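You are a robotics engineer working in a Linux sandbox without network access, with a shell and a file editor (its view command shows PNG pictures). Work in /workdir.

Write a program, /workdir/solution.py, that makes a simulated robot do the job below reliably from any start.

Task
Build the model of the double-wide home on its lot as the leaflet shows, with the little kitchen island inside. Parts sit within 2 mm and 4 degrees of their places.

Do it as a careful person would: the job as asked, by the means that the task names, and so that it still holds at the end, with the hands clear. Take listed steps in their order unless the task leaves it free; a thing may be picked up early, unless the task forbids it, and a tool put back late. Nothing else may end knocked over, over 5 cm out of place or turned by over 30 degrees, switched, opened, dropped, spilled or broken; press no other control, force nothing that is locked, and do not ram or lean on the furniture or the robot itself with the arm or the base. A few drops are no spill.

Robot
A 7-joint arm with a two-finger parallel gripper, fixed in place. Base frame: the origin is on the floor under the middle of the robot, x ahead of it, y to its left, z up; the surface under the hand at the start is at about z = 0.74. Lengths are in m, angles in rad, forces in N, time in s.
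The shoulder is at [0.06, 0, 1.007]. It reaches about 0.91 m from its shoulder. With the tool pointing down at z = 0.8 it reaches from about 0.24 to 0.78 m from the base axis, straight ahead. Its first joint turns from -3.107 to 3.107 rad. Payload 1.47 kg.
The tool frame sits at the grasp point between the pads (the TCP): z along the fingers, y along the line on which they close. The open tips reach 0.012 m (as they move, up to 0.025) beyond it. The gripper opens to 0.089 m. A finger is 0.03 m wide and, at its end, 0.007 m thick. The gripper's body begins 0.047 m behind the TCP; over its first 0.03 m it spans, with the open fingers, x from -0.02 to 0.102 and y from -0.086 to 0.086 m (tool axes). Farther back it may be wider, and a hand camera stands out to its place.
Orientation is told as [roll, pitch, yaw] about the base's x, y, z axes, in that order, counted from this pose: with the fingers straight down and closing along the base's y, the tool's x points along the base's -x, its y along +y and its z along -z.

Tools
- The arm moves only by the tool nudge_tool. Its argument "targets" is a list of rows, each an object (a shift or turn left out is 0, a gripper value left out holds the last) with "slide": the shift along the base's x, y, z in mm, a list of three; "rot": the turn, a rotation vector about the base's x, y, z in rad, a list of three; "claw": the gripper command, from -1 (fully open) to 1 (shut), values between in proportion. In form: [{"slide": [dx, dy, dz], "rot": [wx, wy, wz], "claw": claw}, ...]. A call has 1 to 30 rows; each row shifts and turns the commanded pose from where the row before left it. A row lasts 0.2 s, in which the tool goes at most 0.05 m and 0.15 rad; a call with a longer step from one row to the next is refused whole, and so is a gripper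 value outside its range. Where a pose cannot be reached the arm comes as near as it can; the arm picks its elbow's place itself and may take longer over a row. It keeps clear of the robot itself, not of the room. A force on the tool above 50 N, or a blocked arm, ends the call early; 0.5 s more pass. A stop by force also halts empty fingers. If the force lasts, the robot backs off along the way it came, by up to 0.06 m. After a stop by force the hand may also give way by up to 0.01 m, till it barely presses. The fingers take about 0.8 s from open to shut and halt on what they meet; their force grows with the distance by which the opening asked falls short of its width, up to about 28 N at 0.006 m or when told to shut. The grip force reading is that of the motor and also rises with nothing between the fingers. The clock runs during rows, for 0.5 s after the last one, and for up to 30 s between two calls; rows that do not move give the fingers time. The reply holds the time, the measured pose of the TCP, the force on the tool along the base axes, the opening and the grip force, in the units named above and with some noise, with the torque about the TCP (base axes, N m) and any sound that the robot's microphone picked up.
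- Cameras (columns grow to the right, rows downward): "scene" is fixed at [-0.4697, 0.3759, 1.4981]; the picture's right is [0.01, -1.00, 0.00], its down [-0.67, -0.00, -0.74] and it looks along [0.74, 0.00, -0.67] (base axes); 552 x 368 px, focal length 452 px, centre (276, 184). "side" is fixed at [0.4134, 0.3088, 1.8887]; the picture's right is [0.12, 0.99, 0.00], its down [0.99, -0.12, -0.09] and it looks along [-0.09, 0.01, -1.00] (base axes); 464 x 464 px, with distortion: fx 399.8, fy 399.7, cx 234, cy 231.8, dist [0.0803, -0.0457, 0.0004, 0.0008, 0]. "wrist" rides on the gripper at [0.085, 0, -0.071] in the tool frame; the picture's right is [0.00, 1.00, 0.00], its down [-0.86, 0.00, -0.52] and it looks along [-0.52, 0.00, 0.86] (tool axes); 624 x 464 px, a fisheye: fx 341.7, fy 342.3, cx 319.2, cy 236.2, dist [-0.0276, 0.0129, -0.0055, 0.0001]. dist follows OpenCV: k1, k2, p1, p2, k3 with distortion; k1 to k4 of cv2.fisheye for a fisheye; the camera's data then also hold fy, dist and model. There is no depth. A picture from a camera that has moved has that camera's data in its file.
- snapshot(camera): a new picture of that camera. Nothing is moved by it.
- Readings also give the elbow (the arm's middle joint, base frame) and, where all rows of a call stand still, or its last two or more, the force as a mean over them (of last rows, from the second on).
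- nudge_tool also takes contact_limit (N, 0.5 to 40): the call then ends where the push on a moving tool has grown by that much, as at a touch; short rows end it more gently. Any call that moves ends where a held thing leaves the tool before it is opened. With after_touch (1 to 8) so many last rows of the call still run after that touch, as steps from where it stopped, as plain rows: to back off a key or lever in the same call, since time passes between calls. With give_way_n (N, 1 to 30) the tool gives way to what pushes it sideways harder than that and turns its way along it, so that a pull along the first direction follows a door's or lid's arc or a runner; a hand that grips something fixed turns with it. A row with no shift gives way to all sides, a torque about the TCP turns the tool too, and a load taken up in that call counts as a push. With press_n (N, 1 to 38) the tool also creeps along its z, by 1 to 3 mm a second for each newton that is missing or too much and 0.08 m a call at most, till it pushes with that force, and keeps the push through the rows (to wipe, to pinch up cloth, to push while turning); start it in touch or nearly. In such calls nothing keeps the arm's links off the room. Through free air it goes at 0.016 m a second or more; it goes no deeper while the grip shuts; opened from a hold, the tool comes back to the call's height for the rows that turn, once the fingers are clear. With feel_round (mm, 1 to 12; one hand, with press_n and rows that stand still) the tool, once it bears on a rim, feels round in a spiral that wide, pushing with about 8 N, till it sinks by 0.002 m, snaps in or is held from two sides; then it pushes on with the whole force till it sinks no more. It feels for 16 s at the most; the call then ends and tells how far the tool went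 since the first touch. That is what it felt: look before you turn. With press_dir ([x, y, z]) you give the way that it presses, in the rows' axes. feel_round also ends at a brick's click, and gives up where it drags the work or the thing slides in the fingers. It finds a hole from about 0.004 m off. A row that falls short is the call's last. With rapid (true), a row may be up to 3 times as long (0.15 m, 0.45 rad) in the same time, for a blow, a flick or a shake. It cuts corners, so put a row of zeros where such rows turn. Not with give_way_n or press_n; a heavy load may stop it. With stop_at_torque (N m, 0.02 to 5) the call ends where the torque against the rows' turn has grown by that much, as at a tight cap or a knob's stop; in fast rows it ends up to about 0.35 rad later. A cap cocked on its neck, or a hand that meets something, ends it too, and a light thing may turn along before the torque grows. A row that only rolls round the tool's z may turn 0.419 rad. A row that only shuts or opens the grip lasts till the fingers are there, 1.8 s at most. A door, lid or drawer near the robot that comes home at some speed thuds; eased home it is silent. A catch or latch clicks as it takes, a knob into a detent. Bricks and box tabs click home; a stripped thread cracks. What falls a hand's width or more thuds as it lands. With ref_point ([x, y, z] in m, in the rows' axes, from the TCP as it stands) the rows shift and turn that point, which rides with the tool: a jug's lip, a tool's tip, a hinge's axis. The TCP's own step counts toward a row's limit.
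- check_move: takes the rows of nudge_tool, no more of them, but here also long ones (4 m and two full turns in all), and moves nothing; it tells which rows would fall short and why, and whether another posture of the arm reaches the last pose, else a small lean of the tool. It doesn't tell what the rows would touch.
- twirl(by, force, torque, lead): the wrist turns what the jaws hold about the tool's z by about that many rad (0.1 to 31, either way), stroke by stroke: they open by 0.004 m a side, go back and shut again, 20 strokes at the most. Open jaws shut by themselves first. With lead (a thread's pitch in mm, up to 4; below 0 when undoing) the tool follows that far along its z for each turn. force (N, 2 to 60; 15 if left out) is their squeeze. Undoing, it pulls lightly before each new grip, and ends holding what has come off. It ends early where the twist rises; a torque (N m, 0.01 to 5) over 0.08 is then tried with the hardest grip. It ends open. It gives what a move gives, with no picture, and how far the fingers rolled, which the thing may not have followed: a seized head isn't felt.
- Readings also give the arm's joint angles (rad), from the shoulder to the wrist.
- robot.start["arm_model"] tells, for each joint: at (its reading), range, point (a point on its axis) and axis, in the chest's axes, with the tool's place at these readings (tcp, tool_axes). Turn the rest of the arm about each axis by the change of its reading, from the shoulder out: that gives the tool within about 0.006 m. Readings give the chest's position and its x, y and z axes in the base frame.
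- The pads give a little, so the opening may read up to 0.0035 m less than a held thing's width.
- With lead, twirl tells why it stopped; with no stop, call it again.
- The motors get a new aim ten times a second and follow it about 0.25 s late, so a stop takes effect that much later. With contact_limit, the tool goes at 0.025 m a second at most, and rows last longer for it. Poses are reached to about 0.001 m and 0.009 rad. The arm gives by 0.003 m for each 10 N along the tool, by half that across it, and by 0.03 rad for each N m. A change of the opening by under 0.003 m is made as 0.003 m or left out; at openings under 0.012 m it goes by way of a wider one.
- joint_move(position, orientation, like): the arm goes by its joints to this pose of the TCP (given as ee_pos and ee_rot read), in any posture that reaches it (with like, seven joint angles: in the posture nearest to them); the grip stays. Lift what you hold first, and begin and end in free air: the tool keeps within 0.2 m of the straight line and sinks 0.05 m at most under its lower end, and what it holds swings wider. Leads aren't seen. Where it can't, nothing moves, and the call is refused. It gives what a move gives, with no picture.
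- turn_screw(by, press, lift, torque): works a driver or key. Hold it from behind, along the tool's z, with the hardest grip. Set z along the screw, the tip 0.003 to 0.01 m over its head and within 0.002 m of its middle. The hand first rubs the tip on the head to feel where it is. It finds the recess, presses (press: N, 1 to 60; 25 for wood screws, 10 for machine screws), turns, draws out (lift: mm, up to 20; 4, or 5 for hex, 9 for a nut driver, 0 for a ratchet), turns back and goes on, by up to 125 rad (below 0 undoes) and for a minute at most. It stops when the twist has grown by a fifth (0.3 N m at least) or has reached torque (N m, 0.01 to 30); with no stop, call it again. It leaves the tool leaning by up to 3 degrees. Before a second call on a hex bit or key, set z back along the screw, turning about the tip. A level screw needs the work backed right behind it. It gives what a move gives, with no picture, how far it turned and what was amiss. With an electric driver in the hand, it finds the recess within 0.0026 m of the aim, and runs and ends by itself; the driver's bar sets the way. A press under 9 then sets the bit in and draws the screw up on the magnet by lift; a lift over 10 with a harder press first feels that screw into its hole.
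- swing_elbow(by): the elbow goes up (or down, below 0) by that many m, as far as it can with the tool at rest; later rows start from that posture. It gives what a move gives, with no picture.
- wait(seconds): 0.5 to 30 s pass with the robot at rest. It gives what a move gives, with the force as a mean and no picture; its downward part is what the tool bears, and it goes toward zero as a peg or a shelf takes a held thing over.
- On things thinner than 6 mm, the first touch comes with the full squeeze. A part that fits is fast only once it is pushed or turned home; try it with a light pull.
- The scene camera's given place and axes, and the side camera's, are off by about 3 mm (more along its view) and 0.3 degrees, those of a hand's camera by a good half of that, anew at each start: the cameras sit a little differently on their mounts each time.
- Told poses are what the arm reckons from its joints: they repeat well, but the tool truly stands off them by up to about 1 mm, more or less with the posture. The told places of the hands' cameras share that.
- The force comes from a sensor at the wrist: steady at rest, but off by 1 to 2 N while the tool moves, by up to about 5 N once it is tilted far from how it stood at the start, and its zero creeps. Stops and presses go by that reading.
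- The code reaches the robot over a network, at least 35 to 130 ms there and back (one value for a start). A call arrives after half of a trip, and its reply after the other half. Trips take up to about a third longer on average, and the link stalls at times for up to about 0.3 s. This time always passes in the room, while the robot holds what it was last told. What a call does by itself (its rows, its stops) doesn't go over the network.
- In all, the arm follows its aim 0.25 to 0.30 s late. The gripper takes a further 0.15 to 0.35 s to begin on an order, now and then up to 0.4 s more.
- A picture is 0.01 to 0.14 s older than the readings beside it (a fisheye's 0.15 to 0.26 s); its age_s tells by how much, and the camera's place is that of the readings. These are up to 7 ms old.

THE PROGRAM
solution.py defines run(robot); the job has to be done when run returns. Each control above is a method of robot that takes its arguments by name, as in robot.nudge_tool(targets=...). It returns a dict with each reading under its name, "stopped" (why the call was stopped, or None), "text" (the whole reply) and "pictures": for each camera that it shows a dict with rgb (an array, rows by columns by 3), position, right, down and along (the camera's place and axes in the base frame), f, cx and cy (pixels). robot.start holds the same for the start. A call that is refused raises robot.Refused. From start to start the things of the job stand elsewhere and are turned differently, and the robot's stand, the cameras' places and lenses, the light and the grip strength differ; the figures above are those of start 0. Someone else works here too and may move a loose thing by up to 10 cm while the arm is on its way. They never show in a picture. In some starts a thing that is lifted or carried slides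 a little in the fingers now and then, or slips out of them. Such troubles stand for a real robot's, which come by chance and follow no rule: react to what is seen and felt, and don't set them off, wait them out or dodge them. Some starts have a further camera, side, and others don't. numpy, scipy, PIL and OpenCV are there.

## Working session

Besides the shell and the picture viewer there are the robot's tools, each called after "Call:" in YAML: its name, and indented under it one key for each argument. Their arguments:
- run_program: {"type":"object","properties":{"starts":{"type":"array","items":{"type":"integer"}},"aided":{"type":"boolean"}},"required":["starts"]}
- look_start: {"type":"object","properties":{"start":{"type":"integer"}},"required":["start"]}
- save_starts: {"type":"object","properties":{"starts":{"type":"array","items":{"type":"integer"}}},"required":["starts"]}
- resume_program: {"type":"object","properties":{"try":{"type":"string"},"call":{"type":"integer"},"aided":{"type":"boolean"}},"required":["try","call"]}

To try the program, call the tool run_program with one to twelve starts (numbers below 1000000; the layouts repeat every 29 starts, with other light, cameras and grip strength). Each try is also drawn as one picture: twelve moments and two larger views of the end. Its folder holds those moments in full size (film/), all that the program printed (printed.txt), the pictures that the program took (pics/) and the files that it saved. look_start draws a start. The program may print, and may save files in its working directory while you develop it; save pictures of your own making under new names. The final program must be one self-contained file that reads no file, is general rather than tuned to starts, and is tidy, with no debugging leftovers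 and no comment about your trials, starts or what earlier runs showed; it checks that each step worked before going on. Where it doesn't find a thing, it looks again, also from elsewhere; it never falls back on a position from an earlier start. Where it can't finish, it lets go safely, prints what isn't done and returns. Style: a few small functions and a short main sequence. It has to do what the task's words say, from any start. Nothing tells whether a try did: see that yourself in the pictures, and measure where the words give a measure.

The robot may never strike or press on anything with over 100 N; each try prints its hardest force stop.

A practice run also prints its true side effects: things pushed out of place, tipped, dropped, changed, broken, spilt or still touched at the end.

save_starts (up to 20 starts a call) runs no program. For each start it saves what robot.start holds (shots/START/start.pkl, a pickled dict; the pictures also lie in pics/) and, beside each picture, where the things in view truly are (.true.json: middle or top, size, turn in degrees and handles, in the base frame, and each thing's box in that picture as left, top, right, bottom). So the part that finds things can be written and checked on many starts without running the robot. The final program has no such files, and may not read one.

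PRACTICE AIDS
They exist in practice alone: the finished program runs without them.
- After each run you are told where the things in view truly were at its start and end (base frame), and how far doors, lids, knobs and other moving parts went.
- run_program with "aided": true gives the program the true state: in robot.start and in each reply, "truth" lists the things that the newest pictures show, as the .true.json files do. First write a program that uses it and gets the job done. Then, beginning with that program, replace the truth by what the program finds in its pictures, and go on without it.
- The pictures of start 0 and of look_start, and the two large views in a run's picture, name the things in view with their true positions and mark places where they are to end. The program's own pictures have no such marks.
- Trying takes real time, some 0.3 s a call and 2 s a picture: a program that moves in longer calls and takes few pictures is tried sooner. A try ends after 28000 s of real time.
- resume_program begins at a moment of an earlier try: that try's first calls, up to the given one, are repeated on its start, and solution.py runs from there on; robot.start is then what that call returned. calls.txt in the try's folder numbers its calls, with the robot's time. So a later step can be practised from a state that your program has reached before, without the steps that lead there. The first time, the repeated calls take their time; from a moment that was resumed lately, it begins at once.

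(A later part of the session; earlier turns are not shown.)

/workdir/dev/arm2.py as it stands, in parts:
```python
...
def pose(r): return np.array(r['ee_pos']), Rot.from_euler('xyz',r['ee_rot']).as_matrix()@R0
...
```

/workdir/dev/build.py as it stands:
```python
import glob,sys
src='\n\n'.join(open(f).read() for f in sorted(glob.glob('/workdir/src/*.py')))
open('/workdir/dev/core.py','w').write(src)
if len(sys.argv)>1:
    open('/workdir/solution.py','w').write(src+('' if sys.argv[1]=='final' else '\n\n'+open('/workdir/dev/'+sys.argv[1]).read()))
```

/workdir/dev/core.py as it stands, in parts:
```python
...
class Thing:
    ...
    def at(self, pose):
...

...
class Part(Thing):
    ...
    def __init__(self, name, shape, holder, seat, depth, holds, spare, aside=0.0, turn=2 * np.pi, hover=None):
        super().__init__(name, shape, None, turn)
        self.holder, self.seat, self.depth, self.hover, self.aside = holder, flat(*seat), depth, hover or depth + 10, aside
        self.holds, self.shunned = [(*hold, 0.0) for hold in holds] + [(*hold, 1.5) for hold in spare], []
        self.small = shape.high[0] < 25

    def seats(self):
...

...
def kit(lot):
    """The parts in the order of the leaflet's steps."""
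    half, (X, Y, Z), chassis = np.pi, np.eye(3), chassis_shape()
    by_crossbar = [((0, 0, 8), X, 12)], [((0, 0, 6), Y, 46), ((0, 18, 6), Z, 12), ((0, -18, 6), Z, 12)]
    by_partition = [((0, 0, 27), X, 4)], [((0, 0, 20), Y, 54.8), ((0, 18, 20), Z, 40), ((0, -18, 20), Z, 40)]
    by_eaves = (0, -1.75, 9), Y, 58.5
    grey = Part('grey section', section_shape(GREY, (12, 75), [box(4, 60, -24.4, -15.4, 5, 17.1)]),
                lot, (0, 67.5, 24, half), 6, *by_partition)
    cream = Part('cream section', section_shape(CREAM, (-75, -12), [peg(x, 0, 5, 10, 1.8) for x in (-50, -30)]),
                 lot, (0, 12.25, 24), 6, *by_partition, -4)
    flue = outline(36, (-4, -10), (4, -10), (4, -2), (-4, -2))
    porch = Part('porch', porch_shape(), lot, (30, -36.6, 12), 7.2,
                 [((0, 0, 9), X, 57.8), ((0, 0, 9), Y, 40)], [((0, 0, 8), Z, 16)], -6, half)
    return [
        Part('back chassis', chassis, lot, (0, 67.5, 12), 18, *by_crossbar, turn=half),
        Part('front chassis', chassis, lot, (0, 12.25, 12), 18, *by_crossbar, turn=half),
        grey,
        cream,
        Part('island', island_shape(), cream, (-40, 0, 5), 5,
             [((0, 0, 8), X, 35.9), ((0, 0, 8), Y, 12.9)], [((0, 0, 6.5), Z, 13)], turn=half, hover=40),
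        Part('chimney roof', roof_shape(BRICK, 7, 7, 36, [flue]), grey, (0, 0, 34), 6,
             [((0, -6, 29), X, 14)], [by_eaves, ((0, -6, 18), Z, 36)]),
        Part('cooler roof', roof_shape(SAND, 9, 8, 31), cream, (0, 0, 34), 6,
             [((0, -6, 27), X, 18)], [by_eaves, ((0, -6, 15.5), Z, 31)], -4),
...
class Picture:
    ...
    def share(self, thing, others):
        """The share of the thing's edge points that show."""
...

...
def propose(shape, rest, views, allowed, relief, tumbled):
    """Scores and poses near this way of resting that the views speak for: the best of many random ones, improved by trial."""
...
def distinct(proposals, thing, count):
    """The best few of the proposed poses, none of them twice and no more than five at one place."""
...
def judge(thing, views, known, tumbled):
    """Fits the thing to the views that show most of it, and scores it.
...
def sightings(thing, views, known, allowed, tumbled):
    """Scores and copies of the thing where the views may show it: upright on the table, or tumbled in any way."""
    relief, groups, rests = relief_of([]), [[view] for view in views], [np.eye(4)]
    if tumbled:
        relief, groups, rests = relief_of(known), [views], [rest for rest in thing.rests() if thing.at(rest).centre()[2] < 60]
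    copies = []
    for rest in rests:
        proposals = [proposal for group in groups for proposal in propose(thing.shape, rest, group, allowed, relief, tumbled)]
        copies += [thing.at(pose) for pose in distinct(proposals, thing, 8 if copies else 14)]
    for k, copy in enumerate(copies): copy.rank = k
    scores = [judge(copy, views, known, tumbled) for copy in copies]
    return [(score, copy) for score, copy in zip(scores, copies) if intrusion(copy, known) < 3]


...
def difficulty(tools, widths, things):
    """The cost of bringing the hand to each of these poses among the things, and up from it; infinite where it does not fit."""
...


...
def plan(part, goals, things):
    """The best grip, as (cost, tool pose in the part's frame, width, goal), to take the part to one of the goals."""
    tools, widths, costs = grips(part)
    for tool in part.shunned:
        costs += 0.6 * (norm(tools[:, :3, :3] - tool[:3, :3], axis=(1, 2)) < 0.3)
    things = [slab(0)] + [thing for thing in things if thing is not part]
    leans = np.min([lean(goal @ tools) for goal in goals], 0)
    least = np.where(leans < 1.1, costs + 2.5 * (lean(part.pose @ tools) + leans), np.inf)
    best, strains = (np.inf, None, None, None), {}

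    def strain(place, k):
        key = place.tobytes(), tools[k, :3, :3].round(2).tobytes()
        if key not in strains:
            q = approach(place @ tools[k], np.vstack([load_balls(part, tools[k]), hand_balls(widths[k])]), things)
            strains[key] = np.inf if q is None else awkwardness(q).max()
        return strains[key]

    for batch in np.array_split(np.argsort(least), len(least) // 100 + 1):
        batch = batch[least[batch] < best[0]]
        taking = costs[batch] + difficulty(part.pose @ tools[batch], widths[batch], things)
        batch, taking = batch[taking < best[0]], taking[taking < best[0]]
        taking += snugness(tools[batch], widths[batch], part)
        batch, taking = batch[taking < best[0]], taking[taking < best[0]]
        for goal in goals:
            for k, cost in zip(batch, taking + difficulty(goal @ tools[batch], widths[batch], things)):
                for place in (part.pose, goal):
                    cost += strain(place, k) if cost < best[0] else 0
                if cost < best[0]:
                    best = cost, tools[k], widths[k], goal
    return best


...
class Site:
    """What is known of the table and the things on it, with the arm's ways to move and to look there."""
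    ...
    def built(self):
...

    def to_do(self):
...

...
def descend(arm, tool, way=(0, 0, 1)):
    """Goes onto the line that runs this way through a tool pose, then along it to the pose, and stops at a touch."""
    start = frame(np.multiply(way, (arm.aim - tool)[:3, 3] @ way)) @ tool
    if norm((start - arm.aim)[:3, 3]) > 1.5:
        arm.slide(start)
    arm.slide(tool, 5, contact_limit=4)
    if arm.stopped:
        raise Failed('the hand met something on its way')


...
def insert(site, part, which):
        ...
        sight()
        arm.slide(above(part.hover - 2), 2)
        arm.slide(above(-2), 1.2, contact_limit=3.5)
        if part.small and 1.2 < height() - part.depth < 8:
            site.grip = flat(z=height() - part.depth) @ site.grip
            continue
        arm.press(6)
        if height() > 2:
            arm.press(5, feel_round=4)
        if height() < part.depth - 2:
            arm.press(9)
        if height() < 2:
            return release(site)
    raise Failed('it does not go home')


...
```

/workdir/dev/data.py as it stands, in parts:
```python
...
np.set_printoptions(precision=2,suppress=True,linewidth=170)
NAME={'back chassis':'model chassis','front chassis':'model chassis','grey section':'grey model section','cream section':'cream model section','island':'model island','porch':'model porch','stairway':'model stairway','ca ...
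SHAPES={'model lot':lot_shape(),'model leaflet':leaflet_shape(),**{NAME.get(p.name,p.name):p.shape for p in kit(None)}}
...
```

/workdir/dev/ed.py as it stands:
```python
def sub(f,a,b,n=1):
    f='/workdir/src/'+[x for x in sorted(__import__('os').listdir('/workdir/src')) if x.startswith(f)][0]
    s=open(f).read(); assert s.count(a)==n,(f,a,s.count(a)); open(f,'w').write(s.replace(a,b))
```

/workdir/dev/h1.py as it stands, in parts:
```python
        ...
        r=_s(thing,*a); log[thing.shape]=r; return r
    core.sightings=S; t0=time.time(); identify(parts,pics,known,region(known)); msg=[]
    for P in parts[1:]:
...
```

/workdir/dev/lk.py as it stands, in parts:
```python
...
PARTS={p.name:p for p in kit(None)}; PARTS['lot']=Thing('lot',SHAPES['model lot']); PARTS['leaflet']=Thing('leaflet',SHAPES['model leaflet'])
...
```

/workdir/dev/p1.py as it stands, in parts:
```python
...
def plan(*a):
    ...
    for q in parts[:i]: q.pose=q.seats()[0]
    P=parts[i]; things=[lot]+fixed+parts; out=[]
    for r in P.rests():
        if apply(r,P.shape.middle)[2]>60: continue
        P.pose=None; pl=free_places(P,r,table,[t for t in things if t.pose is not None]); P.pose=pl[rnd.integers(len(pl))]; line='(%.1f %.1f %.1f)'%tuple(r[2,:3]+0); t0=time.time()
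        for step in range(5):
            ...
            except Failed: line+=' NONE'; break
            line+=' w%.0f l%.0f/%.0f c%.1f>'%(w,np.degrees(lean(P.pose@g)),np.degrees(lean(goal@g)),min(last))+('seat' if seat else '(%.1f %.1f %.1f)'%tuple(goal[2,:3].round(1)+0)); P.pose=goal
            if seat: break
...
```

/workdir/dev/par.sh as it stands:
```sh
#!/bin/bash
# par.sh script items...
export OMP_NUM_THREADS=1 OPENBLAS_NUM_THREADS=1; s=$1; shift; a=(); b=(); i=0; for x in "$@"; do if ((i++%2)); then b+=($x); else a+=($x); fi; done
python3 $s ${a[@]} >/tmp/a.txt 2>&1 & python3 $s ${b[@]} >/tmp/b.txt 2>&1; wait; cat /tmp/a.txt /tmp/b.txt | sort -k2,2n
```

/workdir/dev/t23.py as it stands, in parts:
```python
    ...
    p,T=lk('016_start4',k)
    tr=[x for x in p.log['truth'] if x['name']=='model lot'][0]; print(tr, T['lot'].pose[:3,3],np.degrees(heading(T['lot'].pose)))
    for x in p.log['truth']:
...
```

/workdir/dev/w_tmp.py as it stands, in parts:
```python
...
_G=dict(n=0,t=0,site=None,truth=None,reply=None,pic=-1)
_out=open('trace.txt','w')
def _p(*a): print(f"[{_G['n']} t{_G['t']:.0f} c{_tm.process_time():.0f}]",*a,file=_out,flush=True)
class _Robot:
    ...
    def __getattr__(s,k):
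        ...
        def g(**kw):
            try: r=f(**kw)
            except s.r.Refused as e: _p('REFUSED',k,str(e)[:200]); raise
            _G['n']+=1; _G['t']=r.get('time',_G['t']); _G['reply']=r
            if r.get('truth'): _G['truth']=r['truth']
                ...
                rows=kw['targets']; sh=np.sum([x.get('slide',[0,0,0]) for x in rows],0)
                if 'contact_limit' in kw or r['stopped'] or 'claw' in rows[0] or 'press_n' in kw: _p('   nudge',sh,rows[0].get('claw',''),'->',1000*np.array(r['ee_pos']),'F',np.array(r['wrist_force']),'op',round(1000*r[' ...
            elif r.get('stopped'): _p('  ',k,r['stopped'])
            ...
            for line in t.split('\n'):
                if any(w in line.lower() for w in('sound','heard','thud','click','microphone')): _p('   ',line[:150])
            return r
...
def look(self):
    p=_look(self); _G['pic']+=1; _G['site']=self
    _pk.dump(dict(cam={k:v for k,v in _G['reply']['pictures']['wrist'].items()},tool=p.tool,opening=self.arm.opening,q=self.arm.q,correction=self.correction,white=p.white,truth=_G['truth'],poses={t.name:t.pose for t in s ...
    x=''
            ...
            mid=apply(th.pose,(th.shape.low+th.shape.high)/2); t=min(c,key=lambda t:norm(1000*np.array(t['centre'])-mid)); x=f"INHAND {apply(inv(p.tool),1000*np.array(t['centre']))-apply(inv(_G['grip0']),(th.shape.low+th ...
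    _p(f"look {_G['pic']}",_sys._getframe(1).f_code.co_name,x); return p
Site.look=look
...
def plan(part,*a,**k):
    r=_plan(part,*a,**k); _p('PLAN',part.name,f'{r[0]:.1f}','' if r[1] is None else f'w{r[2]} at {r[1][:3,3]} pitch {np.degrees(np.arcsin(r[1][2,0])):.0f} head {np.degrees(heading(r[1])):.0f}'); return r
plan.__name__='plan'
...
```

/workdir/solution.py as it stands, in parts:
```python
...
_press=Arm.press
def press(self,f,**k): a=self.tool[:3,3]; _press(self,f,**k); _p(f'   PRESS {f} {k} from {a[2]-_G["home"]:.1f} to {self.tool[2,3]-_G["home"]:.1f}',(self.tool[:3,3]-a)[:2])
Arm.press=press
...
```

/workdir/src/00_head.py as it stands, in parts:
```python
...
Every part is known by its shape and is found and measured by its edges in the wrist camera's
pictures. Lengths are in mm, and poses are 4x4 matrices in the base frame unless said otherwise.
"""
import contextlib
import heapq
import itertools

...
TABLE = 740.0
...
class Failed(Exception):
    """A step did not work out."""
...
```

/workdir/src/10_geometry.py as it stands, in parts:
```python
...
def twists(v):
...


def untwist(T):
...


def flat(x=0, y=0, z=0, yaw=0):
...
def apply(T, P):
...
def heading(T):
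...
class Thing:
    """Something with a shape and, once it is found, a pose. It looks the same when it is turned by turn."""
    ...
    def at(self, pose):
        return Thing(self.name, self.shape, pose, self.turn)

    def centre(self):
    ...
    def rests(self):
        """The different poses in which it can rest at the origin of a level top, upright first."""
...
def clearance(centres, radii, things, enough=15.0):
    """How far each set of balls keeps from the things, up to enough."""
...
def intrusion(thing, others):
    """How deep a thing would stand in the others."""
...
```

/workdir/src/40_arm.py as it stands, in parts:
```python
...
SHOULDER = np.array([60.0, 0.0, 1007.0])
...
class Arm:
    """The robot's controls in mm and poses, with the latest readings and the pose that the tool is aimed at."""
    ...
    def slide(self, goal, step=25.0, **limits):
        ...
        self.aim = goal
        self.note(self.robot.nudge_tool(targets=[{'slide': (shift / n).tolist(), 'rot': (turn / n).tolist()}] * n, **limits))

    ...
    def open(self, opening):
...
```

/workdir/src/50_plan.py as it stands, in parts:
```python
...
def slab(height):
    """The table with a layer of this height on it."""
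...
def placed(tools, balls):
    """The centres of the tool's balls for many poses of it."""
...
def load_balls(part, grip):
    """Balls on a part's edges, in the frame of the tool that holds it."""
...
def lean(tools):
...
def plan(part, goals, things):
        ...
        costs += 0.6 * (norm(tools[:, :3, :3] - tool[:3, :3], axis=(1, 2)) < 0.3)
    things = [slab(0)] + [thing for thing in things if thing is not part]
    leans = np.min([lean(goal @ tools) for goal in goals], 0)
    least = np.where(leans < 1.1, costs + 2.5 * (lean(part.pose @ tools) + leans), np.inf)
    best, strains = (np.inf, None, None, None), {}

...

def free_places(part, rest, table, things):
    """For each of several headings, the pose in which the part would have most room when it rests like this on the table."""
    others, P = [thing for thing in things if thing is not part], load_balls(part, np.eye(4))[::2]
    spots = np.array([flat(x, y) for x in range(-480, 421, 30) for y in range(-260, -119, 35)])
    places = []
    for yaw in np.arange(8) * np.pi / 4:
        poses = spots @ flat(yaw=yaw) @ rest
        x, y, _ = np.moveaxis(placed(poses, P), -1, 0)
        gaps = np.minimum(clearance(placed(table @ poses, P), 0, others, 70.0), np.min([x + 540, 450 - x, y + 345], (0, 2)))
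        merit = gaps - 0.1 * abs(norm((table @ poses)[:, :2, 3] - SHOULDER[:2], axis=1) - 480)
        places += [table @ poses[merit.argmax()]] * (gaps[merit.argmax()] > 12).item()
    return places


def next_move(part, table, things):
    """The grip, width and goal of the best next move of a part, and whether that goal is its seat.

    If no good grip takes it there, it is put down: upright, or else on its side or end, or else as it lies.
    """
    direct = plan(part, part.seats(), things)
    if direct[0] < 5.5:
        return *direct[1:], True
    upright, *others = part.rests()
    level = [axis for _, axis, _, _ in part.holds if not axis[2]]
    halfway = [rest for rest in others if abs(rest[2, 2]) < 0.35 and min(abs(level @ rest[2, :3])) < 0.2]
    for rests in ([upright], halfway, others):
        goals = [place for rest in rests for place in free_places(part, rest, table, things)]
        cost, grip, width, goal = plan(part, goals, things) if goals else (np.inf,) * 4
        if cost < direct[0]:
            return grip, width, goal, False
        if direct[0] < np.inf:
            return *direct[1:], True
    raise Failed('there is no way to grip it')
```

```bash
cd /workdir/dev; cat > /tmp/e.py <<'EOF'
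from ed import sub
sub('00','import contextlib\n','import contextlib\nimport copy\n')
sub('10','''        return Thing(self.name, self.shape, pose, self.turn)
''','''        twin = copy.copy(self)
        twin.pose = pose
        return twin
''')
sub('35','''    copies = []
    for rest in rests:
        proposals = [proposal for group in groups for proposal in propose(thing.shape, rest, group, allowed, relief, tumbled)]
        copies += [thing.at(pose) for pose in distinct(proposals, thing, 8 if copies else 14)]
    for k, copy in enumerate(copies): copy.rank = k
    scores = [judge(copy, views, known, tumbled) for copy in copies]
    return [(score, copy) for score, copy in zip(scores, copies) if intrusion(copy, known) < 3]
''','''    twins = []
    for rest in rests:
        proposals = [proposal for group in groups for proposal in propose(thing.shape, rest, group, allowed, relief, tumbled)]
        twins += [thing.at(pose) for pose in distinct(proposals, thing, 8 if twins else 14)]
    for k, twin in enumerate(twins): twin.rank = k
    scores = [judge(twin, views, known, tumbled) for twin in twins]
    return [(score, twin) for score, twin in zip(scores, twins) if intrusion(twin, known) < 3]
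''')
s=open('/workdir/src/50_plan.py').read()
i=s.index('def free_places')
s=s[:i]+'''def free_places(part, rest, table, things):
    """For each of several headings, the pose in which the part would have most room when it rests steadily like this."""
    P, corners = load_balls(part, np.eye(4))[::2], apply(rest, part.shape.corners)
    if ConvexHull(corners[corners[:, 2] < 0.1, :2]).equations[:, 2].max() > -2.5:
        return []
    spots, places = twists(np.array([(x, y, 0, 0, 0, 0) for x in range(-500, 421, 20) for y in range(-300, -39, 20)])), []
    for yaw in np.arange(8) * np.pi / 4:
        poses = spots @ flat(yaw=yaw) @ rest
        x, y, _ = np.moveaxis(placed(poses, P), -1, 0)
        gaps = np.minimum(clearance(placed(table @ poses, P), 0, things, 70.0), np.min([x + 540, 450 - x, y + 345], (0, 2)))
        remote = abs(norm((table @ poses)[:, :2, 3] - SHOULDER[:2], axis=1) - 480) + 3 * np.maximum(poses[:, 1, 3] + 120, 0)
        best = np.where(gaps > 12, gaps - remote / 10, -np.inf).argmax()
        places += [table @ poses[best]] if gaps[best] > 12 else []
    return places


def stepping_stones(part, places, goals, things, limit=np.inf):
    """Those of the places from which the part gets to one of the goals at about the least cost, and below the limit."""
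    costs = [plan(part.at(place), goals, things)[0] for place in places]
    return [place for place, cost in zip(places, costs) if cost < min(limit, min(costs) + 1)]


def next_move(part, table, things):
    """The grip, width and goal of the best next move of a part, and whether that goal is its seat.

    If no good grip takes it there, it is put down on a free place: upright, or else as few moves from that as can be.
    """
    things = [thing for thing in things if thing is not part]
    direct = plan(part, part.seats(), things)
    if direct[0] > 5:
        upright, *others = [free_places(part, rest, table, things) for rest in part.rests()]
        goals = stepping_stones(part, upright, part.seats(), things, direct[0] - 1.5)
        for _ in range(4):
            cost, grip, width, goal = plan(part, goals, things)
            if cost < np.inf:
                return grip, width, goal, False
            if direct[0] == np.inf:
                goals = [place for places in others for place in stepping_stones(part, places, goals, things)]
    if direct[0] == np.inf:
        raise Failed('there is no way to grip it')
    return *direct[1:], True
'''
open('/workdir/src/50_plan.py','w').write(s)
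sub('50','''    things = [slab(0)] + [thing for thing in things if thing is not part]
    leans = np.min([lean(goal @ tools) for goal in goals], 0)
''','''    things, leans = [slab(0), *things], np.min([np.full(len(tools), np.inf)] + [lean(goal @ tools) for goal in goals], 0)
''')
EOF
python3 /tmp/e.py; python3 build.py; sed -i 's/things=\[lot\]+fixed+parts; out/things=[lot]+fixed+[q for q in parts if q is not P]; out/; s/P.pose=pl\[rnd.integers(len(pl))\];/\n        if not pl: print("p",i,P.name,r[2,:3],"no place"); continue\n        P.pose=pl[rnd.integers(len(pl))];/; s/\n  line=/\n line=/; s/min(last))/last[-1])/' p1.py; cat p1.py | sed -n 12,22p; time ./par.sh p1.py 0 2 3 4 5 6 7 8 9 10 11 12
```

```text
    for q in parts: q.pose=T[q.name].pose
    for q in parts[:i]: q.pose=q.seats()[0]
    P=parts[i]; things=[lot]+fixed+[q for q in parts if q is not P]; out=[]
    for r in P.rests():
        if apply(r,P.shape.middle)[2]>60: continue
        P.pose=None; pl=free_places(P,r,table,[t for t in things if t.pose is not None]); 
        if not pl: print("p",i,P.name,r[2,:3],"no place"); continue
        P.pose=pl[rnd.integers(len(pl))]; line='(%.1f %.1f %.1f)'%tuple(r[2,:3]+0); t0=time.time()
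        for step in range(5):
            last.clear()
            try: g,w,goal,seat=next_move(P,table,things)
p 0 back cha (-0.0 1.0 0.0) w12 l50/40 c8.2>seat 0s
p 0 back chassis [0. 0. 1.] no place
p 2 grey sec (-0.0 1.0 0.0) w4 l50/40 c7.5>(0.0 0.0 1.0) w4 l0/0 c1.9>seat 1s
p 2 grey sec (0.0 -1.0 0.0) w4 l60/30 c7.4>(0.0 0.0 1.0) w55 l0/0 c1.8>seat 1s
p 2 grey sec (0.0 0.0 -1.0) w55 l60/30 c6.2>(1.0 0.0 0.0) w55 l60/30 c6.8>seat 2s
p 2 grey sec (0.0 0.0 1.0) w55 l0/0 c1.8>seat 0s
p 3 cream se (-0.0 1.0 0.0) w4 l60/30 c5.3>(0.0 0.0 1.0) w4 l0/0 c1.0>seat 2s
p 3 cream se (0.0 -1.0 0.0) w40 l0/0 c2.1>(0.0 -1.0 0.0) w40 l0/0 c2.1>(0.0 -1.0 0.0) w40 l0/0 c2.1>(0.0 -1.0 0.0) w40 l0/0 c2.1>(0.0 -1.0 0.0) w40 l0/0 c2.1>(0.0 -1.0 0.0) 10s
p 3 cream se (0.0 0.0 -1.0) w55 l50/40 c5.7>(1.0 0.0 0.0) w55 l50/40 c5.7>(0.0 0.0 1.0) w4 l0/0 c0.9>seat 3s
p 3 cream se (0.0 0.0 1.0) w4 l0/0 c0.9>seat 1s
p 4 island (-0.0 1.0 0.0) w36 l3/2 c2.3>(0.0 1.0 0.0) w36 l2/2 c2.3>(0.0 1.0 0.0) w36 l2/2 c2.3>(0.0 1.0 0.0) w36 l2/2 c2.3>(0.0 1.0 0.0) w36 l2/2 c2.3>(0.0 1.0 0.0) 3s
p 4 island (-1.0 0.0 0.1) w13 l25/60 c6.3>(0.0 0.0 1.0) w36 l0/0 c2.2>seat 1s
p 4 island (0.0 0.0 -1.0) w13 l0/0 c1.5>(0.0 0.0 -1.0) w13 l60/35 c8.5>(-1.0 0.0 0.1) w13 l55/30 c5.8>(0.0 0.0 1.0) w36 l0/0 c2.2>seat 2s
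p 4 island (0.0 0.0 1.0) w36 l0/0 c2.3>seat 0s
p 5 chimney  (-0.0 0.8 -0.6) w36 l34/0 c4.7>(0.0 1.0 0.0) w14 l50/40 c5.4>(0.0 0.0 1.0) w14 l10/10 c2.3>seat 2s
p 5 chimney  (-0.0 1.0 0.0) w14 l30/60 c6.0>(0.0 0.0 1.0) w14 l10/10 c2.1>seat 1s
p 5 chimney  (0.0 -0.4 -0.9) w58 l63/30 c7.4>(1.0 0.0 0.0) w58 l50/40 c8.0>(0.0 0.0 1.0) w14 l10/10 c2.2>seat 2s
p 5 chimney  (0.0 -1.0 0.0) w14 l30/60 c5.7>(0.0 0.0 1.0) w14 l10/10 c2.3>seat 1s
p 5 chimney  (0.0 0.0 -1.0) w58 l40/50 c6.6>(-1.0 0.0 0.0) w58 l50/40 c8.0>(0.0 0.0 1.0) w14 l10/10 c2.2>seat 2s
p 5 chimney  (0.0 0.0 1.0) w14 l10/10 c2.3>seat 0s
p 6 cooler r (-0.0 0.8 -0.6) w31 l39/0 c5.6>(0.0 1.0 0.0) w18 l30/60 c5.7>(0.0 0.0 1.0) w18 l0/0 c1.9>seat 2s
p 6 cooler r (-0.0 1.0 0.0) w18 l30/60 c5.8>(0.0 0.0 1.0) w18 l0/0 c1.9>seat 1s
p 6 cooler r (0.0 -1.0 0.0) w18 l50/40 c5.4>(0.0 0.0 1.0) w18 l0/0 c1.9>seat 1s
p 6 cooler r (0.0 0.0 -1.0) w58 l60/30 c7.0>(-1.0 0.0 0.0) w58 l50/40 c8.0>(0.0 0.0 1.0) w18 l0/0 c1.5>seat 2s
p 6 cooler r (0.0 0.0 1.0) w18 l0/0 c1.5>seat 0s
p 7 ridge ca (-0.0 0.4 -0.9) NONE 1s
p 7 ridge ca (-0.0 1.0 0.3) w24 l34/60 c10.1>(-1.0 0.0 0.0) w18 l50/40 c4.7>(0.0 0.0 1.0) w18 l0/0 c1.8>seat 2s
p 7 ridge ca (0.0 0.0 -1.0) w18 l30/60 c7.1>(-1.0 0.0 0.0) w18 l40/50 c4.5>(0.0 0.0 1.0) w18 l0/0 c1.8>seat 2s
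p 7 ridge ca (0.0 0.0 1.0) w18 l0/0 c1.8>seat 0s
p 8 porch (-0.0 1.0 0.0) w58 l30/60 c6.1>(0.0 0.0 1.0) w58 l0/0 c2.2>seat 1s
p 8 porch (0.0 0.0 1.0) w58 l0/0 c2.2>seat 0s
p 8 porch (1.0 -0.0 -0.0) w40 l60/30 c5.3>(0.0 0.0 1.0) w58 l0/0 c2.2>seat 1s
p 9 stairway (-0.0 0.6 -0.8) w30 l4/4 c2.0>(0.0 0.6 -0.8) w30 l4/4 c2.0>(0.0 0.6 -0.8) w30 l4/4 c2.0>(0.0 0.6 -0.8) w30 l4/4 c2.0>(0.0 0.6 -0.8) w30 l4/4 c2.0>(0.0 0.6 -0.8) 5s
p 9 stairway (-1.0 0.0 -0.0) w24 l0/0 c0.9>(-1.0 0.0 0.0) w24 l0/0 c0.9>(-1.0 0.0 0.0) w24 l0/0 c0.9>(-1.0 0.0 0.0) w24 l0/0 c0.9>(-1.0 0.0 0.0) w24 l0/0 c0.9>(-1.0 0.0 0.0) 3s
p 9 stairway (0.0 -1.0 0.0) w30 l0/0 c0.9>(0.0 -1.0 0.0) w30 l0/0 c0.9>(0.0 -1.0 0.0) w30 l0/0 c0.9>(0.0 -1.0 0.0) w30 l0/0 c0.9>(0.0 -1.0 0.0) w30 l0/0 c0.9>(0.0 -1.0 0.0) 3s
p 9 stairway (0.0 0.0 -1.0) w24 l30/60 c6.5>(-1.0 0.0 0.0) w24 l0/0 c0.9>(-1.0 0.0 0.0) w24 l0/0 c0.9>(-1.0 0.0 0.0) w24 l0/0 c0.9>(-1.0 0.0 0.0) w24 l0/0 c0.9>(-1.0 0.0 0.0) 4s
p 9 stairway (0.0 0.0 1.0) w30 l0/0 c3.1>seat 0s
p 9 stairway (1.0 -0.0 -0.0) w24 l0/0 c0.9>(1.0 0.0 0.0) w24 l0/0 c0.9>(1.0 0.0 0.0) w24 l0/0 c0.9>(1.0 0.0 0.0) w24 l0/0 c0.9>(1.0 0.0 0.0) w24 l0/0 c0.9>(1.0 0.0 0.0) 3s
p 10 canopy (-0.0 1.0 0.0) w55 l29/60 c5.1>(0.0 0.0 1.0) w55 l0/0 c0.9>seat 2s
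p 10 canopy (-1.0 0.0 0.0) w31 l58/30 c4.5>(0.0 0.0 1.0) w55 l0/0 c0.9>seat 2s
p 10 canopy (0.0 0.0 -1.0) w31 l40/52 c8.0>(-1.0 0.0 0.0) w31 l28/60 c5.3>(0.0 0.0 1.0) w55 l0/0 c0.9>seat 3s
p 10 canopy (0.0 0.0 1.0) w55 l0/0 c0.9>seat 1s
p 11 sign (-0.0 1.0 -0.2) w42 l39/60 c10.1>(0.0 0.0 1.0) w6 l0/0 c1.0>seat 1s
p 11 sign (0.0 0.0 -1.0) w42 l30/51 c6.6>(0.0 1.0 -0.2) w42 l39/60 c8.5>(0.0 0.0 1.0) w6 l0/0 c1.0>seat 1s
p 11 sign (0.0 0.0 1.0) w42 l0/0 c0.9>seat 0s
p 11 sign (1.0 -0.0 -0.0) w6 l30/60 c5.3>(0.0 0.0 1.0) w42 l0/0 c0.9>seat 1s
p 12 tree (0.0 0.0 -1.0) w36 l60/30 c5.1>(0.5 0.9 0.0) w36 l30/60 c5.4>seat 4s
p 12 tree (0.0 0.0 1.0) w36 l0/0 c0.2>seat 1s
p 12 tree (0.5 0.9 0.0) w36 l30/60 c5.5>seat 1sTraceback (most recent call last):
  File "/tmp/e.py", line 1, in <module>
    from ed import sub
ModuleNotFoundError: No module named 'ed'

real	0m55.244s
user	1m22.598s
sys	0m9.199s
```

```bash
cd /workdir/dev; PYTHONPATH=. python3 /tmp/e.py; python3 build.py; time ./par.sh p1.py 0 2 3 4 5 6 7 8 9 10 11 12
```

```text
p 0 back cha (-0.0 1.0 0.0) w12 l50/40 cinf>seat 3s
p 0 back cha (0.0 0.0 1.0) w12 l0/0 c2.4>seat 0s
p 2 grey sec (-0.0 1.0 0.0) w4 l50/40 c8.1>(0.0 0.0 1.0) w55 l0/0 c1.9>seat 3s
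p 2 grey sec (0.0 -1.0 0.0) w40 l0/0 c2.3>(0.0 -1.0 0.0) w4 l60/30 c6.3>(0.0 0.0 1.0) w55 l0/0 c2.1>seat 21s
p 2 grey sec (0.0 0.0 -1.0) w55 l60/30 c6.4>(1.0 0.0 0.0) w55 l60/30 c6.4>(0.0 0.0 1.0) w55 l0/0 c2.1>seat 22s
p 2 grey sec (0.0 0.0 1.0) w55 l0/0 c1.7>seat 0s
p 3 cream se (-0.0 1.0 0.0) w4 l60/30 c5.4>(0.0 0.0 1.0) w4 l10/10 c1.7>seat 6s
p 3 cream se (0.0 -1.0 0.0) w4 l60/30 c5.7>(0.0 0.0 1.0) w4 l0/0 c1.5>seat 6s
p 3 cream se (0.0 0.0 -1.0) w55 l40/50 c5.8>(-1.0 0.0 0.0) w55 l50/40 c5.7>(0.0 0.0 1.0) w4 l0/0 c0.8>seat 40s
p 3 cream se (0.0 0.0 1.0) w4 l0/0 c0.8>seat 1s
p 4 island (-0.0 1.0 0.0) w13 l60/30 c8.3>(-1.0 0.0 0.1) w13 l55/30 c6.0>(0.0 0.0 1.0) w36 l0/0 c2.2>seat 10s
p 4 island (-1.0 0.0 0.1) w13 l25/60 c6.3>(0.0 0.0 1.0) w36 l0/0 c2.2>seat 3s
p 4 island (0.0 0.0 -1.0) w13 l0/0 c1.5>(0.0 0.0 -1.0) w13 l60/35 c7.1>(-1.0 0.0 0.1) w13 l55/30 c5.6>(0.0 0.0 1.0) w36 l0/0 c2.2>seat 21s
p 4 island (0.0 0.0 1.0) w36 l0/0 c2.2>seat 0s
p 5 chimney  (-0.0 0.8 -0.6) w36 l51/50 c9.4>(-1.0 0.0 0.0) w58 l30/60 c8.6>(0.0 0.0 1.0) w14 l10/10 c2.1>seat 21s
p 5 chimney  (0.0 -0.4 -0.9) w58 l46/50 c8.1>(1.0 0.0 0.0) w58 l60/30 c9.0>(0.0 0.0 1.0) w14 l10/10 c2.1>seat 20s
p 5 chimney  (0.0 -1.0 0.0) w14 l60/30 c5.4>(0.0 0.0 1.0) w14 l10/10 c2.2>seat 4s
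p 5 chimney  (0.0 0.0 -1.0) w58 l40/50 c6.4>(1.0 0.0 0.0) w58 l50/40 c8.0>(0.0 0.0 1.0) w14 l10/10 c2.1>seat 19s
p 5 chimney  (0.0 0.0 1.0) w14 l10/10 c2.1>seat 0s
p 5 chimney roof [-0.  1.  0.] no place
p 6 cooler r (-0.0 0.8 -0.6) w31 l60/40 c9.4>(1.0 0.0 0.0) w58 l50/40 c8.4>(0.0 0.0 1.0) w18 l0/0 c1.5>seat 17s
p 6 cooler r (0.0 -1.0 0.0) w18 l60/30 c5.5>(0.0 0.0 1.0) w18 l0/0 c1.9>seat 3s
p 6 cooler r (0.0 0.0 -1.0) w58 l40/50 c6.7>(1.0 0.0 0.0) w58 l50/40 c8.0>(0.0 0.0 1.0) w18 l0/0 c1.5>seat 18s
p 6 cooler r (0.0 0.0 1.0) w18 l0/0 c1.5>seat 0s
p 6 cooler roof [-0.  1.  0.] no place
p 7 ridge ca (-0.0 1.0 0.3) w24 l61/30 c10.3>(-1.0 0.0 0.0) w18 l50/40 c4.6>(0.0 0.0 1.0) w18 l0/0 c1.7>seat 13s
p 7 ridge ca (0.0 0.0 -1.0) w18 l40/50 c7.1>(-1.0 0.0 0.0) w18 l60/30 c4.7>(0.0 0.0 1.0) w18 l0/0 c1.7>seat 13s
p 7 ridge ca (0.0 0.0 1.0) w18 l0/0 c1.7>seat 0s
p 7 ridge cap [-0.    0.37 -0.93] no place
p 8 porch (-0.0 1.0 0.0) w58 l60/30 c5.1>(0.0 0.0 1.0) w58 l0/0 c2.3>seat 4s
p 8 porch (0.0 0.0 1.0) w58 l0/0 c2.2>seat 0s
p 8 porch (1.0 -0.0 -0.0) w40 l60/30 c5.1>(0.0 0.0 1.0) w58 l0/0 c2.2>seat 4s
p 9 stairway (-1.0 0.0 -0.0) NONE 15s
p 9 stairway (0.0 -1.0 0.0) NONE 16s
p 9 stairway (0.0 0.0 1.0) w30 l0/0 c3.1>seat 0s
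p 9 stairway (1.0 -0.0 -0.0) NONE 15s
p 9 stairway [ 0.  0. -1.] no place
p 9 stairway [-0.    0.55 -0.83] no place
p 10 canopy (0.0 0.0 -1.0) NONE 18s
p 10 canopy (0.0 0.0 1.0) w55 l0/0 c0.9>seat 1s
p 10 canopy [-0.    1.    0.02] no place
p 10 canopy [-1.    0.    0.03] no place
p 11 sign (-0.0 1.0 -0.2) w42 l39/60 c9.7>(0.0 0.0 1.0) w6 l0/0 c0.9>seat 3s
p 11 sign (0.0 0.0 -1.0) w42 l20/61 c9.3>(0.0 1.0 -0.2) w42 l39/60 c9.7>(0.0 0.0 1.0) w6 l0/0 c0.9>seat 11s
p 11 sign (0.0 0.0 1.0) w42 l0/0 c0.9>seat 0s
p 11 sign (1.0 -0.0 -0.0) w6 l30/60 c4.9>(0.0 0.0 1.0) w42 l0/0 c0.9>seat 3s
p 12 tree (0.0 0.0 1.0) w36 l0/0 c0.2>seat 1s
p 12 tree (0.5 0.9 0.0) w36 l60/30 c5.3>(0.0 0.0 1.0) w36 l0/0 c0.2>seat 14s
p 12 tree [ 0.  0. -1.] no place
real	3m35.043s
user	5m41.268s
sys	0m34.864s
```

```bash
cd /workdir/dev; cat > /tmp/e.py <<'EOF'
from ed import sub
sub('50','corners[:, 2] < 0.1, :2]','corners[:, 2] < 1.5, :2]')
sub('20','(*hold, 1.5) for hold in spare','(*hold, 2.5) for hold in spare')
sub('50','''    """The best grip, as (cost, tool pose in the part's frame, width, goal), to take the part to one of the goals."""
''','''    """The best grip, as (cost, tool pose in the part's frame, width, goal), to take the part to one of the goals.

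    A small part may be let go just above the table, where leaning fingers get no lower.
    """
''')
sub('50','''        for goal in goals:
            for k, cost in zip(batch, taking + difficulty(goal @ tools[batch], widths[batch], things)):
                for place in (part.pose, goal):
''','''        for goal, lift in itertools.product(goals, (0, 6, 12) if part.small and on_table else (0,)):
            for k, cost in zip(batch, taking + lift / 4 + difficulty(flat(z=lift) @ goal @ tools[batch], widths[batch], things)):
                for place in (part.pose, flat(z=lift) @ goal):
''')
sub('50','''    best, strains = (np.inf, None, None, None), {}
''','''    best, strains = (np.inf, None, None, None), {}
    on_table = all(apply(goal, part.shape.corners)[:, 2].min() < TABLE + 1 for goal in goals)
''')
EOF
PYTHONPATH=. python3 /tmp/e.py; python3 build.py; time ./par.sh p1.py 4 9 10 11 7 2
```

```text
p 2 grey sec (-0.0 1.0 0.0) w4 l50/40 c7.8>(0.0 0.0 1.0) w4 l10/10 c2.4>seat 3s
p 2 grey sec (0.0 -1.0 0.0) w4 l50/40 c8.0>(0.0 0.0 1.0) w4 l0/0 c2.2>seat 3s
p 2 grey sec (0.0 0.0 -1.0) w55 l60/30 c7.4>(1.0 0.0 0.0) w55 l60/30 c7.4>(0.0 0.0 1.0) w4 l0/0 c2.2>seat 19s
p 2 grey sec (0.0 0.0 1.0) w4 l10/10 c2.4>seat 0s
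p 4 island (-0.0 1.0 0.0) w36 l28/60 c8.9>(0.0 0.0 1.0) w36 l0/0 c2.2>seat 3s
p 4 island (-1.0 0.0 0.1) w13 l55/30 c6.3>(0.0 0.0 1.0) w36 l0/0 c2.2>seat 3s
p 4 island (0.0 0.0 -1.0) w36 l60/33 c9.9>(0.0 1.0 0.0) w36 l57/30 c9.0>(0.0 0.0 1.0) w36 l0/0 c2.3>seat 14s
p 4 island (0.0 0.0 1.0) w36 l0/0 c2.2>seat 0s
p 7 ridge ca (-0.0 1.0 0.3) w24 l61/30 c11.3>(-1.0 0.0 0.0) w18 l50/40 c4.6>(0.0 0.0 1.0) w18 l0/0 c1.7>seat 13s
p 7 ridge ca (0.0 0.0 -1.0) w18 l40/50 c7.1>(-1.0 0.0 0.0) w18 l60/30 c4.7>(0.0 0.0 1.0) w18 l0/0 c1.7>seat 13s
p 7 ridge ca (0.0 0.0 1.0) w18 l0/0 c1.8>seat 0s
p 7 ridge cap [-0.    0.37 -0.93] no place
p 9 stairway (-1.0 0.0 -0.0) w24 l50/40 c8.0>(0.0 0.0 1.0) w30 l0/0 c3.2>seat 3s
p 9 stairway (0.0 -1.0 0.0) w30 l30/60 c9.1>(0.0 0.0 1.0) w30 l0/0 c3.1>seat 3s
p 9 stairway (0.0 0.0 1.0) w30 l0/0 c3.3>seat 0s
p 9 stairway (1.0 -0.0 -0.0) w24 l50/40 c8.7>(0.0 0.0 1.0) w30 l0/0 c3.1>seat 3s
p 9 stairway [ 0.  0. -1.] no place
p 9 stairway [-0.    0.55 -0.83] no place
p 10 canopy (-0.0 1.0 0.0) w55 l29/60 c6.4>(0.0 0.0 1.0) w55 l0/0 c0.9>seat 5s
p 10 canopy (-1.0 0.0 0.0) w31 l48/40 c4.7>(0.0 0.0 1.0) w55 l0/0 c0.8>seat 6s
p 10 canopy (0.0 0.0 -1.0) w31 l50/42 c7.9>(-1.0 0.0 0.0) w31 l48/40 c4.6>(0.0 0.0 1.0) w55 l0/0 c0.8>seat 24s
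p 10 canopy (0.0 0.0 1.0) w55 l0/0 c0.8>seat 1s
p 11 sign (-0.0 1.0 -0.2) w42 l39/60 c9.0>(0.0 0.0 1.0) w6 l0/0 c0.9>seat 3s
p 11 sign (0.0 0.0 -1.0) w42 l50/31 c6.6>(0.0 1.0 -0.2) w42 l39/60 c9.7>(0.0 0.0 1.0) w6 l0/0 c0.9>seat 16s
p 11 sign (0.0 0.0 1.0) w42 l0/0 c0.9>seat 0s
p 11 sign (1.0 -0.0 -0.0) w6 l30/60 c4.9>(0.0 0.0 1.0) w42 l0/0 c0.9>seat 3s
real	1m26.680s
user	2m12.789s
sys	0m13.200s
```

```bash
cd /workdir/dev; sed -i 's/        if not pl: print.*/        if pl and __import__("os").environ.get("ONLY"): continue\n        if not pl: pl=[q@r for q in free_places(P,np.eye(4),table,things)]/' p1.py; ONLY=1 ./par.sh p1.py 5 9 7 12 &
cat > w_log.py <<'EOF'
# ---- development logging wrapper
import pickle as _pk, time as _tm, sys as _sys
np.set_printoptions(precision=2,suppress=True,linewidth=170)
_NAME={'back chassis':'model chassis','front chassis':'model chassis','grey section':'grey model section','cream section':'cream model section','island':'model island','porch':'model porch','stairway':'model stairway','canopy':'porch canopy','sign':'yard sign','tree':'model tree','lot':'model lot','leaflet':'model leaflet'}
_G=dict(n=0,t=0,site=None,truth=None,reply=None,pic=-1)
_out=open('trace.txt','w')
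def _by(k=2): return _sys._getframe(k).f_code.co_name
def _p(*a): print(f"[{_G['n']} t{_G['t']:.0f} c{_tm.process_time():.0f}]",*a,file=_out,flush=True)
class _Robot:
    def __init__(s,r): s.r=r; s.start=r.start; s.Refused=r.Refused
    def __getattr__(s,k):
        f=getattr(s.r,k)
        def g(**kw):
            try: r=f(**kw)
            except s.r.Refused as e: _p('REFUSED',k,str(e)[:200]); raise
            _G['n']+=1; _G['t']=r.get('time',_G['t']); _G['reply']=r
            if r.get('truth'): _G['truth']=r['truth']
            if k=='nudge_tool':
                rows=kw['targets']; sh=np.sum([x.get('slide',[0,0,0]) for x in rows],0)
                if r['stopped'] or 'claw' in rows[0] or 'feel_round' in kw: _p('   nudge',sh,np.round(rows[0].get('claw',0),2),'->',1000*np.array(r['ee_pos']),'F',np.array(r['wrist_force']),'op',round(1000*r['opening'],1),(r['stopped'] or '').replace('; the commanded pose is now the measured one',''),*[l[32:] for l in r['text'].split('\n') if l.startswith('the tool went')])
            elif r.get('stopped'): _p('  ',k,r['stopped'])
            t=r.get('text','')
            for line in t.split('\n'):
                if any(w in line.lower() for w in('sound','heard','thud','click','microphone')): _p('   ',line[:150])
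            return r
        return g
def _terr(th):
    c=[t for t in _G['truth'] or [] if t['name']==_NAME.get(th.name,th.name)]
    if not c or th.pose is None: return ''
    mid=apply(th.pose,(th.shape.low+th.shape.high)/2); t=min(c,key=lambda t:norm(1000*np.array(t['centre'])-mid))
    per=np.degrees(th.turn); return f"truth-est {(1000*np.array(t['centre'])-mid).round(1)} yaw {(t['yaw']-np.degrees(heading(th.pose))+per/2)%per-per/2:.1f} tilt {t['tilt']}/{np.degrees(np.arccos(th.pose[2,2].clip(-1,1))):.0f}"
_look=Site.look
def look(self):
    p=_look(self); _G['pic']+=1; _G['site']=self
    _pk.dump(dict(cam={k:v for k,v in _G['reply']['pictures']['wrist'].items()},tool=p.tool,opening=self.arm.opening,q=self.arm.q,correction=self.correction,white=p.white,truth=_G['truth'],poses={t.name:t.pose for t in self.things()},built=[t.name for t in self.built()],held=self.arm.width and self.held.name,grip=self.grip,table=self.table,by=_by()),open(f"look{_G['pic']:03d}.pkl",'wb'))
    x=''
    if self.arm.width and _G['truth']:
        th=self.held; c=[t for t in _G['truth'] if t['name']==_NAME.get(th.name,th.name)]
        if c:
            mid=apply(th.pose,(th.shape.low+th.shape.high)/2); t=min(c,key=lambda t:norm(1000*np.array(t['centre'])-mid)); x=f"INHAND {(apply(inv(p.tool),1000*np.array(t['centre']))-apply(inv(_G['grip0']),(th.shape.low+th.shape.high)/2)).round(1)} tilt {t['tilt']}"
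    _p(f"look {_G['pic']}",_by(),x); return p
Site.look=look
_fit=fit
def fit(things,pictures,slack,others,pivot):
    r=_fit(things,pictures,slack,others,pivot); by=_by()
    if by not in('judge',):
        d=untwist(inv(pivot)@r[1]@pivot); _p(f'   fit:{by} {things[0].name}+{len(things)-1} {r[0]:.2f} sh{pictures[0].share(things[0],others):.2f}',d[:3].round(1),(1000*d[3:]).round(),_terr(things[0].at(r[1]@things[0].pose)))
    return r
_best=best_sighting
def best_sighting(site,part,*a):
    r=_best(site,part,*a); _p(f'   SIGHT {part.name} {r[0]:.2f}',_terr(part.at(r[1]))); return r
_identify=identify
def identify(things,*a,**k):
    r=_identify(things,*a,**k)
    for t in things: _p('   identify',t.name,'-' if t.pose is None else t.pose[:3,3].round(),_terr(t))
    return r
_plan=plan
def plan(part,*a,**k):
    r=_plan(part,*a,**k)
    if _by()=='next_move': _p('PLAN',part.name,f'{r[0]:.1f}','' if r[1] is None else f'w{r[2]} at {r[1][:3,3].round(1)} lean {np.degrees(lean(part.pose@r[1])):.0f}/{np.degrees(lean(r[3]@r[1])):.0f} head {np.degrees(heading(r[1])):.0f} to {r[3][2,:3].round(1)} {r[3][:3,3].round()}')
    return r
_cal=calibrate
def calibrate(*a): X=_cal(*a); v=untwist(X); _p('CALIB',v[:3],1000*v[3:]); return X
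_init=Failed.__init__
def _finit(self,*a): _init(self,*a); _p('FAILED',*a)
Failed.__init__=_finit
_slide=Arm.slide
def slide(self,goal,*a,**k):
    if _by()=='insert' and 'contact_limit' in k: _G['home']=goal[2,3]+2
    _slide(self,goal,*a,**k)
_press=Arm.press
def press(self,f,**k): a=self.tool[:3,3]; _press(self,f,**k); _p(f'   PRESS {f} {k} from {a[2]-_G["home"]:.1f} to {self.tool[2,3]-_G["home"]:.1f}',(self.tool[:3,3]-a)[:2].round(1))
Arm.press=press
Arm.slide=slide
_pick=pick
def pick(site,*a):
    try: _pick(site,*a)
    finally: _G['grip0']=site.grip
_take=take_stock
def take_stock(site,spot):
    _p('STOCK'); _take(site,spot); _p('STOCKED',[p.name for p in site.to_do()][:1],'missing',[p.name for p in site.parts if p.pose is None])
_run=run
def run(robot):
    _run(_Robot(robot)); _p('END')
EOF
wait; python3 build.py w_log.py; (./par.sh h1.py 2 3 4 5 6 7 8 9 10 11 12)
```

```text
p 5 chimney  (-0.0 1.0 0.0) w14 l30/60 c5.7>(0.0 0.0 1.0) w14 l10/10 c2.2>seat 3s
p 7 ridge ca (-0.0 0.4 -0.9) NONE 37s
p 9 stairway (-0.0 0.6 -0.8) NONE 44s
p 9 stairway (0.0 0.0 -1.0) w24 l30/60 c6.6>(-1.0 0.0 0.0) w24 l40/50 c7.9>(0.0 0.0 1.0) w30 l0/0 c3.2>seat 21s
p 12 tree (0.0 0.0 -1.0) w36 l50/40 c5.3>(0.5 0.9 0.0) w36 l60/30 c5.3>(0.0 0.0 1.0) w36 l0/0 c0.2>seat 36s
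s 2 start9 28s fron 56/31 grey 57/48 crea 53/42 isla 43/16 chim 65/31 cool 64/36 ridg 47/24 porc 59/28 stai 59/33 cano 48/11 sign 55/32 tree 40/5
s 3 start1 27s fron 47/28 grey 58/46 crea 56/49 isla 64/31 chim 57/29 cool 62/28 ridg 47/30 porc 62/29 stai 57/31 cano 46/13 sign 49/18 tree 36/4
s 4 start2 28s fron 59/26 grey 61/47 crea 65/49 isla 56/23 chim 64/33 cool 65/32 ridg 51/28 porc 56/29 stai 59/30 cano 45/11 sign 52/18 tree 40/6
s 5 start3 29s fron 53/31 grey 54/50 crea 59/46 isla 56/28 chim 62/31 cool 58/29 ridg 47/25 porc 67/29 stai 62/34 cano 46/10 sign 47/18 tree 42/2
s 6 start10 28s fron 57/32 grey 61/48 crea 64/50 isla 53/37 chim 65/29 cool 60/33 ridg 52/27 porc 70/28 stai 57/31 cano 47/12 sign 46/16 tree 38/7
s 7 start12 29s fron 42/24!MISS grey 48/44 crea 50/41 isla 42/27 chim 53/28 cool 49/22 ridg 38/18 porc 53/26 stai 47/32 cano 36/11 sign 41/24 tree 35/4
s 8 start5 28s fron 56/24 grey 67/52 crea 67/52 isla 50/27 chim 65/38 cool 64/31 ridg 51/25 porc 60/29 stai 64/45 cano 52/10 sign 55/12 tree 42/4
s 9 start6 28s fron 53/26 grey 62/48 crea 69/52 isla 49/34 chim 62/32 cool 66/30 ridg 53/23 porc 62/27 stai 55/36 cano 49/23 sign 47/18 tree 43/3
s 10 start7 28s fron 50/26 grey 59/50 crea 58/47 isla 54/28 chim 61/28 cool 64/31 ridg 49/27 porc 55/26 stai 64/38 cano 46/12 sign 50/22 tree 35/4
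s 11 start8 29s fron 59/30 grey 61/47 crea 68/51 isla 51/26 chim 65/34 cool 65/32 ridg 52/25 porc 60/26 stai 53/32 cano 51/10 sign 51/26 tree 43/20
s 12 start13 28s fron 51/26 grey 63/52 crea 64/50 isla 54/24 chim 63/25 cool 62/37 ridg 48/24 porc 62/27 stai 60/35 cano 47/12 sign 49/22 tree 41/11
```

```bash
cd /workdir/dev; cat > /tmp/m.py <<'EOF'
from lk import *
for n,P in PARTS.items():
    if n in('lot','leaflet','front chassis','cream section'): continue
    o=[]
    for r in P.rests():
        c=apply(r,P.shape.corners); m=-ConvexHull(c[c[:,2]<1.5,:2]).equations[:,2].max(); h=apply(r,P.shape.middle)[2]
        o.append('(%.1f %.1f %.1f) %.1f/%.0f'%(*(r[2,:3]+0),m,h))
    print(n,' | '.join(o))
EOF
PYTHONPATH=. python3 /tmp/m.py
```

```text
Traceback (most recent call last):
  File "/tmp/m.py", line 1, in <module>
    from lk import *
  File "/workdir/dev/lk.py", line 1, in <module>
    from data import *
  File "/workdir/dev/data.py", line 2, in <module>
    from core import *
  File "/workdir/dev/core.py", line 11, in <module>
    import cv2
ModuleNotFoundError: No module named 'cv2'
```

```bash
cd /workdir/dev; echo $PYTHONPATH; PYTHONPATH=.:$PYTHONPATH python3 /tmp/m.py
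```

```text
back chassis (0.0 0.0 1.0) 23.0/6 | (-0.0 1.0 0.0) 6.0/23 | (1.0 -0.0 -0.0) 6.0/98
grey section (0.0 0.0 1.0) 27.4/12 | (-0.0 1.0 0.0) 11.9/25 | (0.0 0.0 -1.0) 24.8/28 | (0.0 -1.0 0.0) 11.9/30 | (1.0 -0.0 -0.0) 11.9/99 | (-1.0 0.0 -0.0) 11.9/101
island (0.0 0.0 1.0) 6.0/7 | (-0.0 1.0 0.0) 6.3/6 | (0.0 0.0 -1.0) 6.4/6 | (-1.0 0.0 0.1) 5.1/17
chimney roof (0.0 0.0 1.0) 21.8/9 | (-0.0 0.8 -0.6) 15.1/24 | (0.0 -0.4 -0.9) 7.6/26 | (0.0 0.0 -1.0) 3.8/27 | (-0.0 1.0 0.0) 1.1/28 | (0.0 -1.0 0.0) 2.7/30 | (1.0 -0.0 -0.0) 2.7/104 | (-1.0 0.0 -0.0) 2.7/104
cooler roof (0.0 0.0 1.0) 21.8/9 | (0.0 0.0 -1.0) 4.9/22 | (-0.0 0.8 -0.6) 10.4/23 | (-0.0 1.0 0.0) 1.1/28 | (0.0 -1.0 0.0) 2.7/30 | (1.0 -0.0 -0.0) 2.7/104 | (-1.0 0.0 -0.0) 2.7/104
ridge cap (0.0 0.0 1.0) 3.4/13 | (-0.0 1.0 0.3) 3.5/8 | (0.0 0.0 -1.0) 3.0/11 | (-0.0 0.4 -0.9) 1.3/11 | (-1.0 0.0 -0.0) 8.3/100
porch (0.0 0.0 1.0) 19.9/8 | (-0.0 1.0 0.0) 8.0/20 | (1.0 -0.0 -0.0) 8.0/29
stairway (0.0 0.0 1.0) 11.9/5 | (0.0 0.0 -1.0) 2.2/7 | (-0.0 0.6 -0.8) 2.0/7 | (0.0 -1.0 0.0) 5.1/10 | (1.0 -0.0 -0.0) 5.1/15 | (-1.0 0.0 -0.0) 5.1/15
canopy (0.0 0.0 1.0) 14.1/46 | (0.0 0.0 -1.0) 15.2/10 | (-0.0 1.0 0.0) 10.0/15 | (-1.0 0.0 0.0) 10.6/28
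sign (0.0 0.0 1.0) 7.0/14 | (-0.0 1.0 -0.2) 15.3/6 | (1.0 -0.0 -0.0) 6.0/21 | (0.0 0.0 -1.0) 2.8/22
tree (0.0 0.0 1.0) 15.8/40 | (0.5 0.9 0.0) 2.8/18 | (0.0 0.0 -1.0) 0.8/36
```

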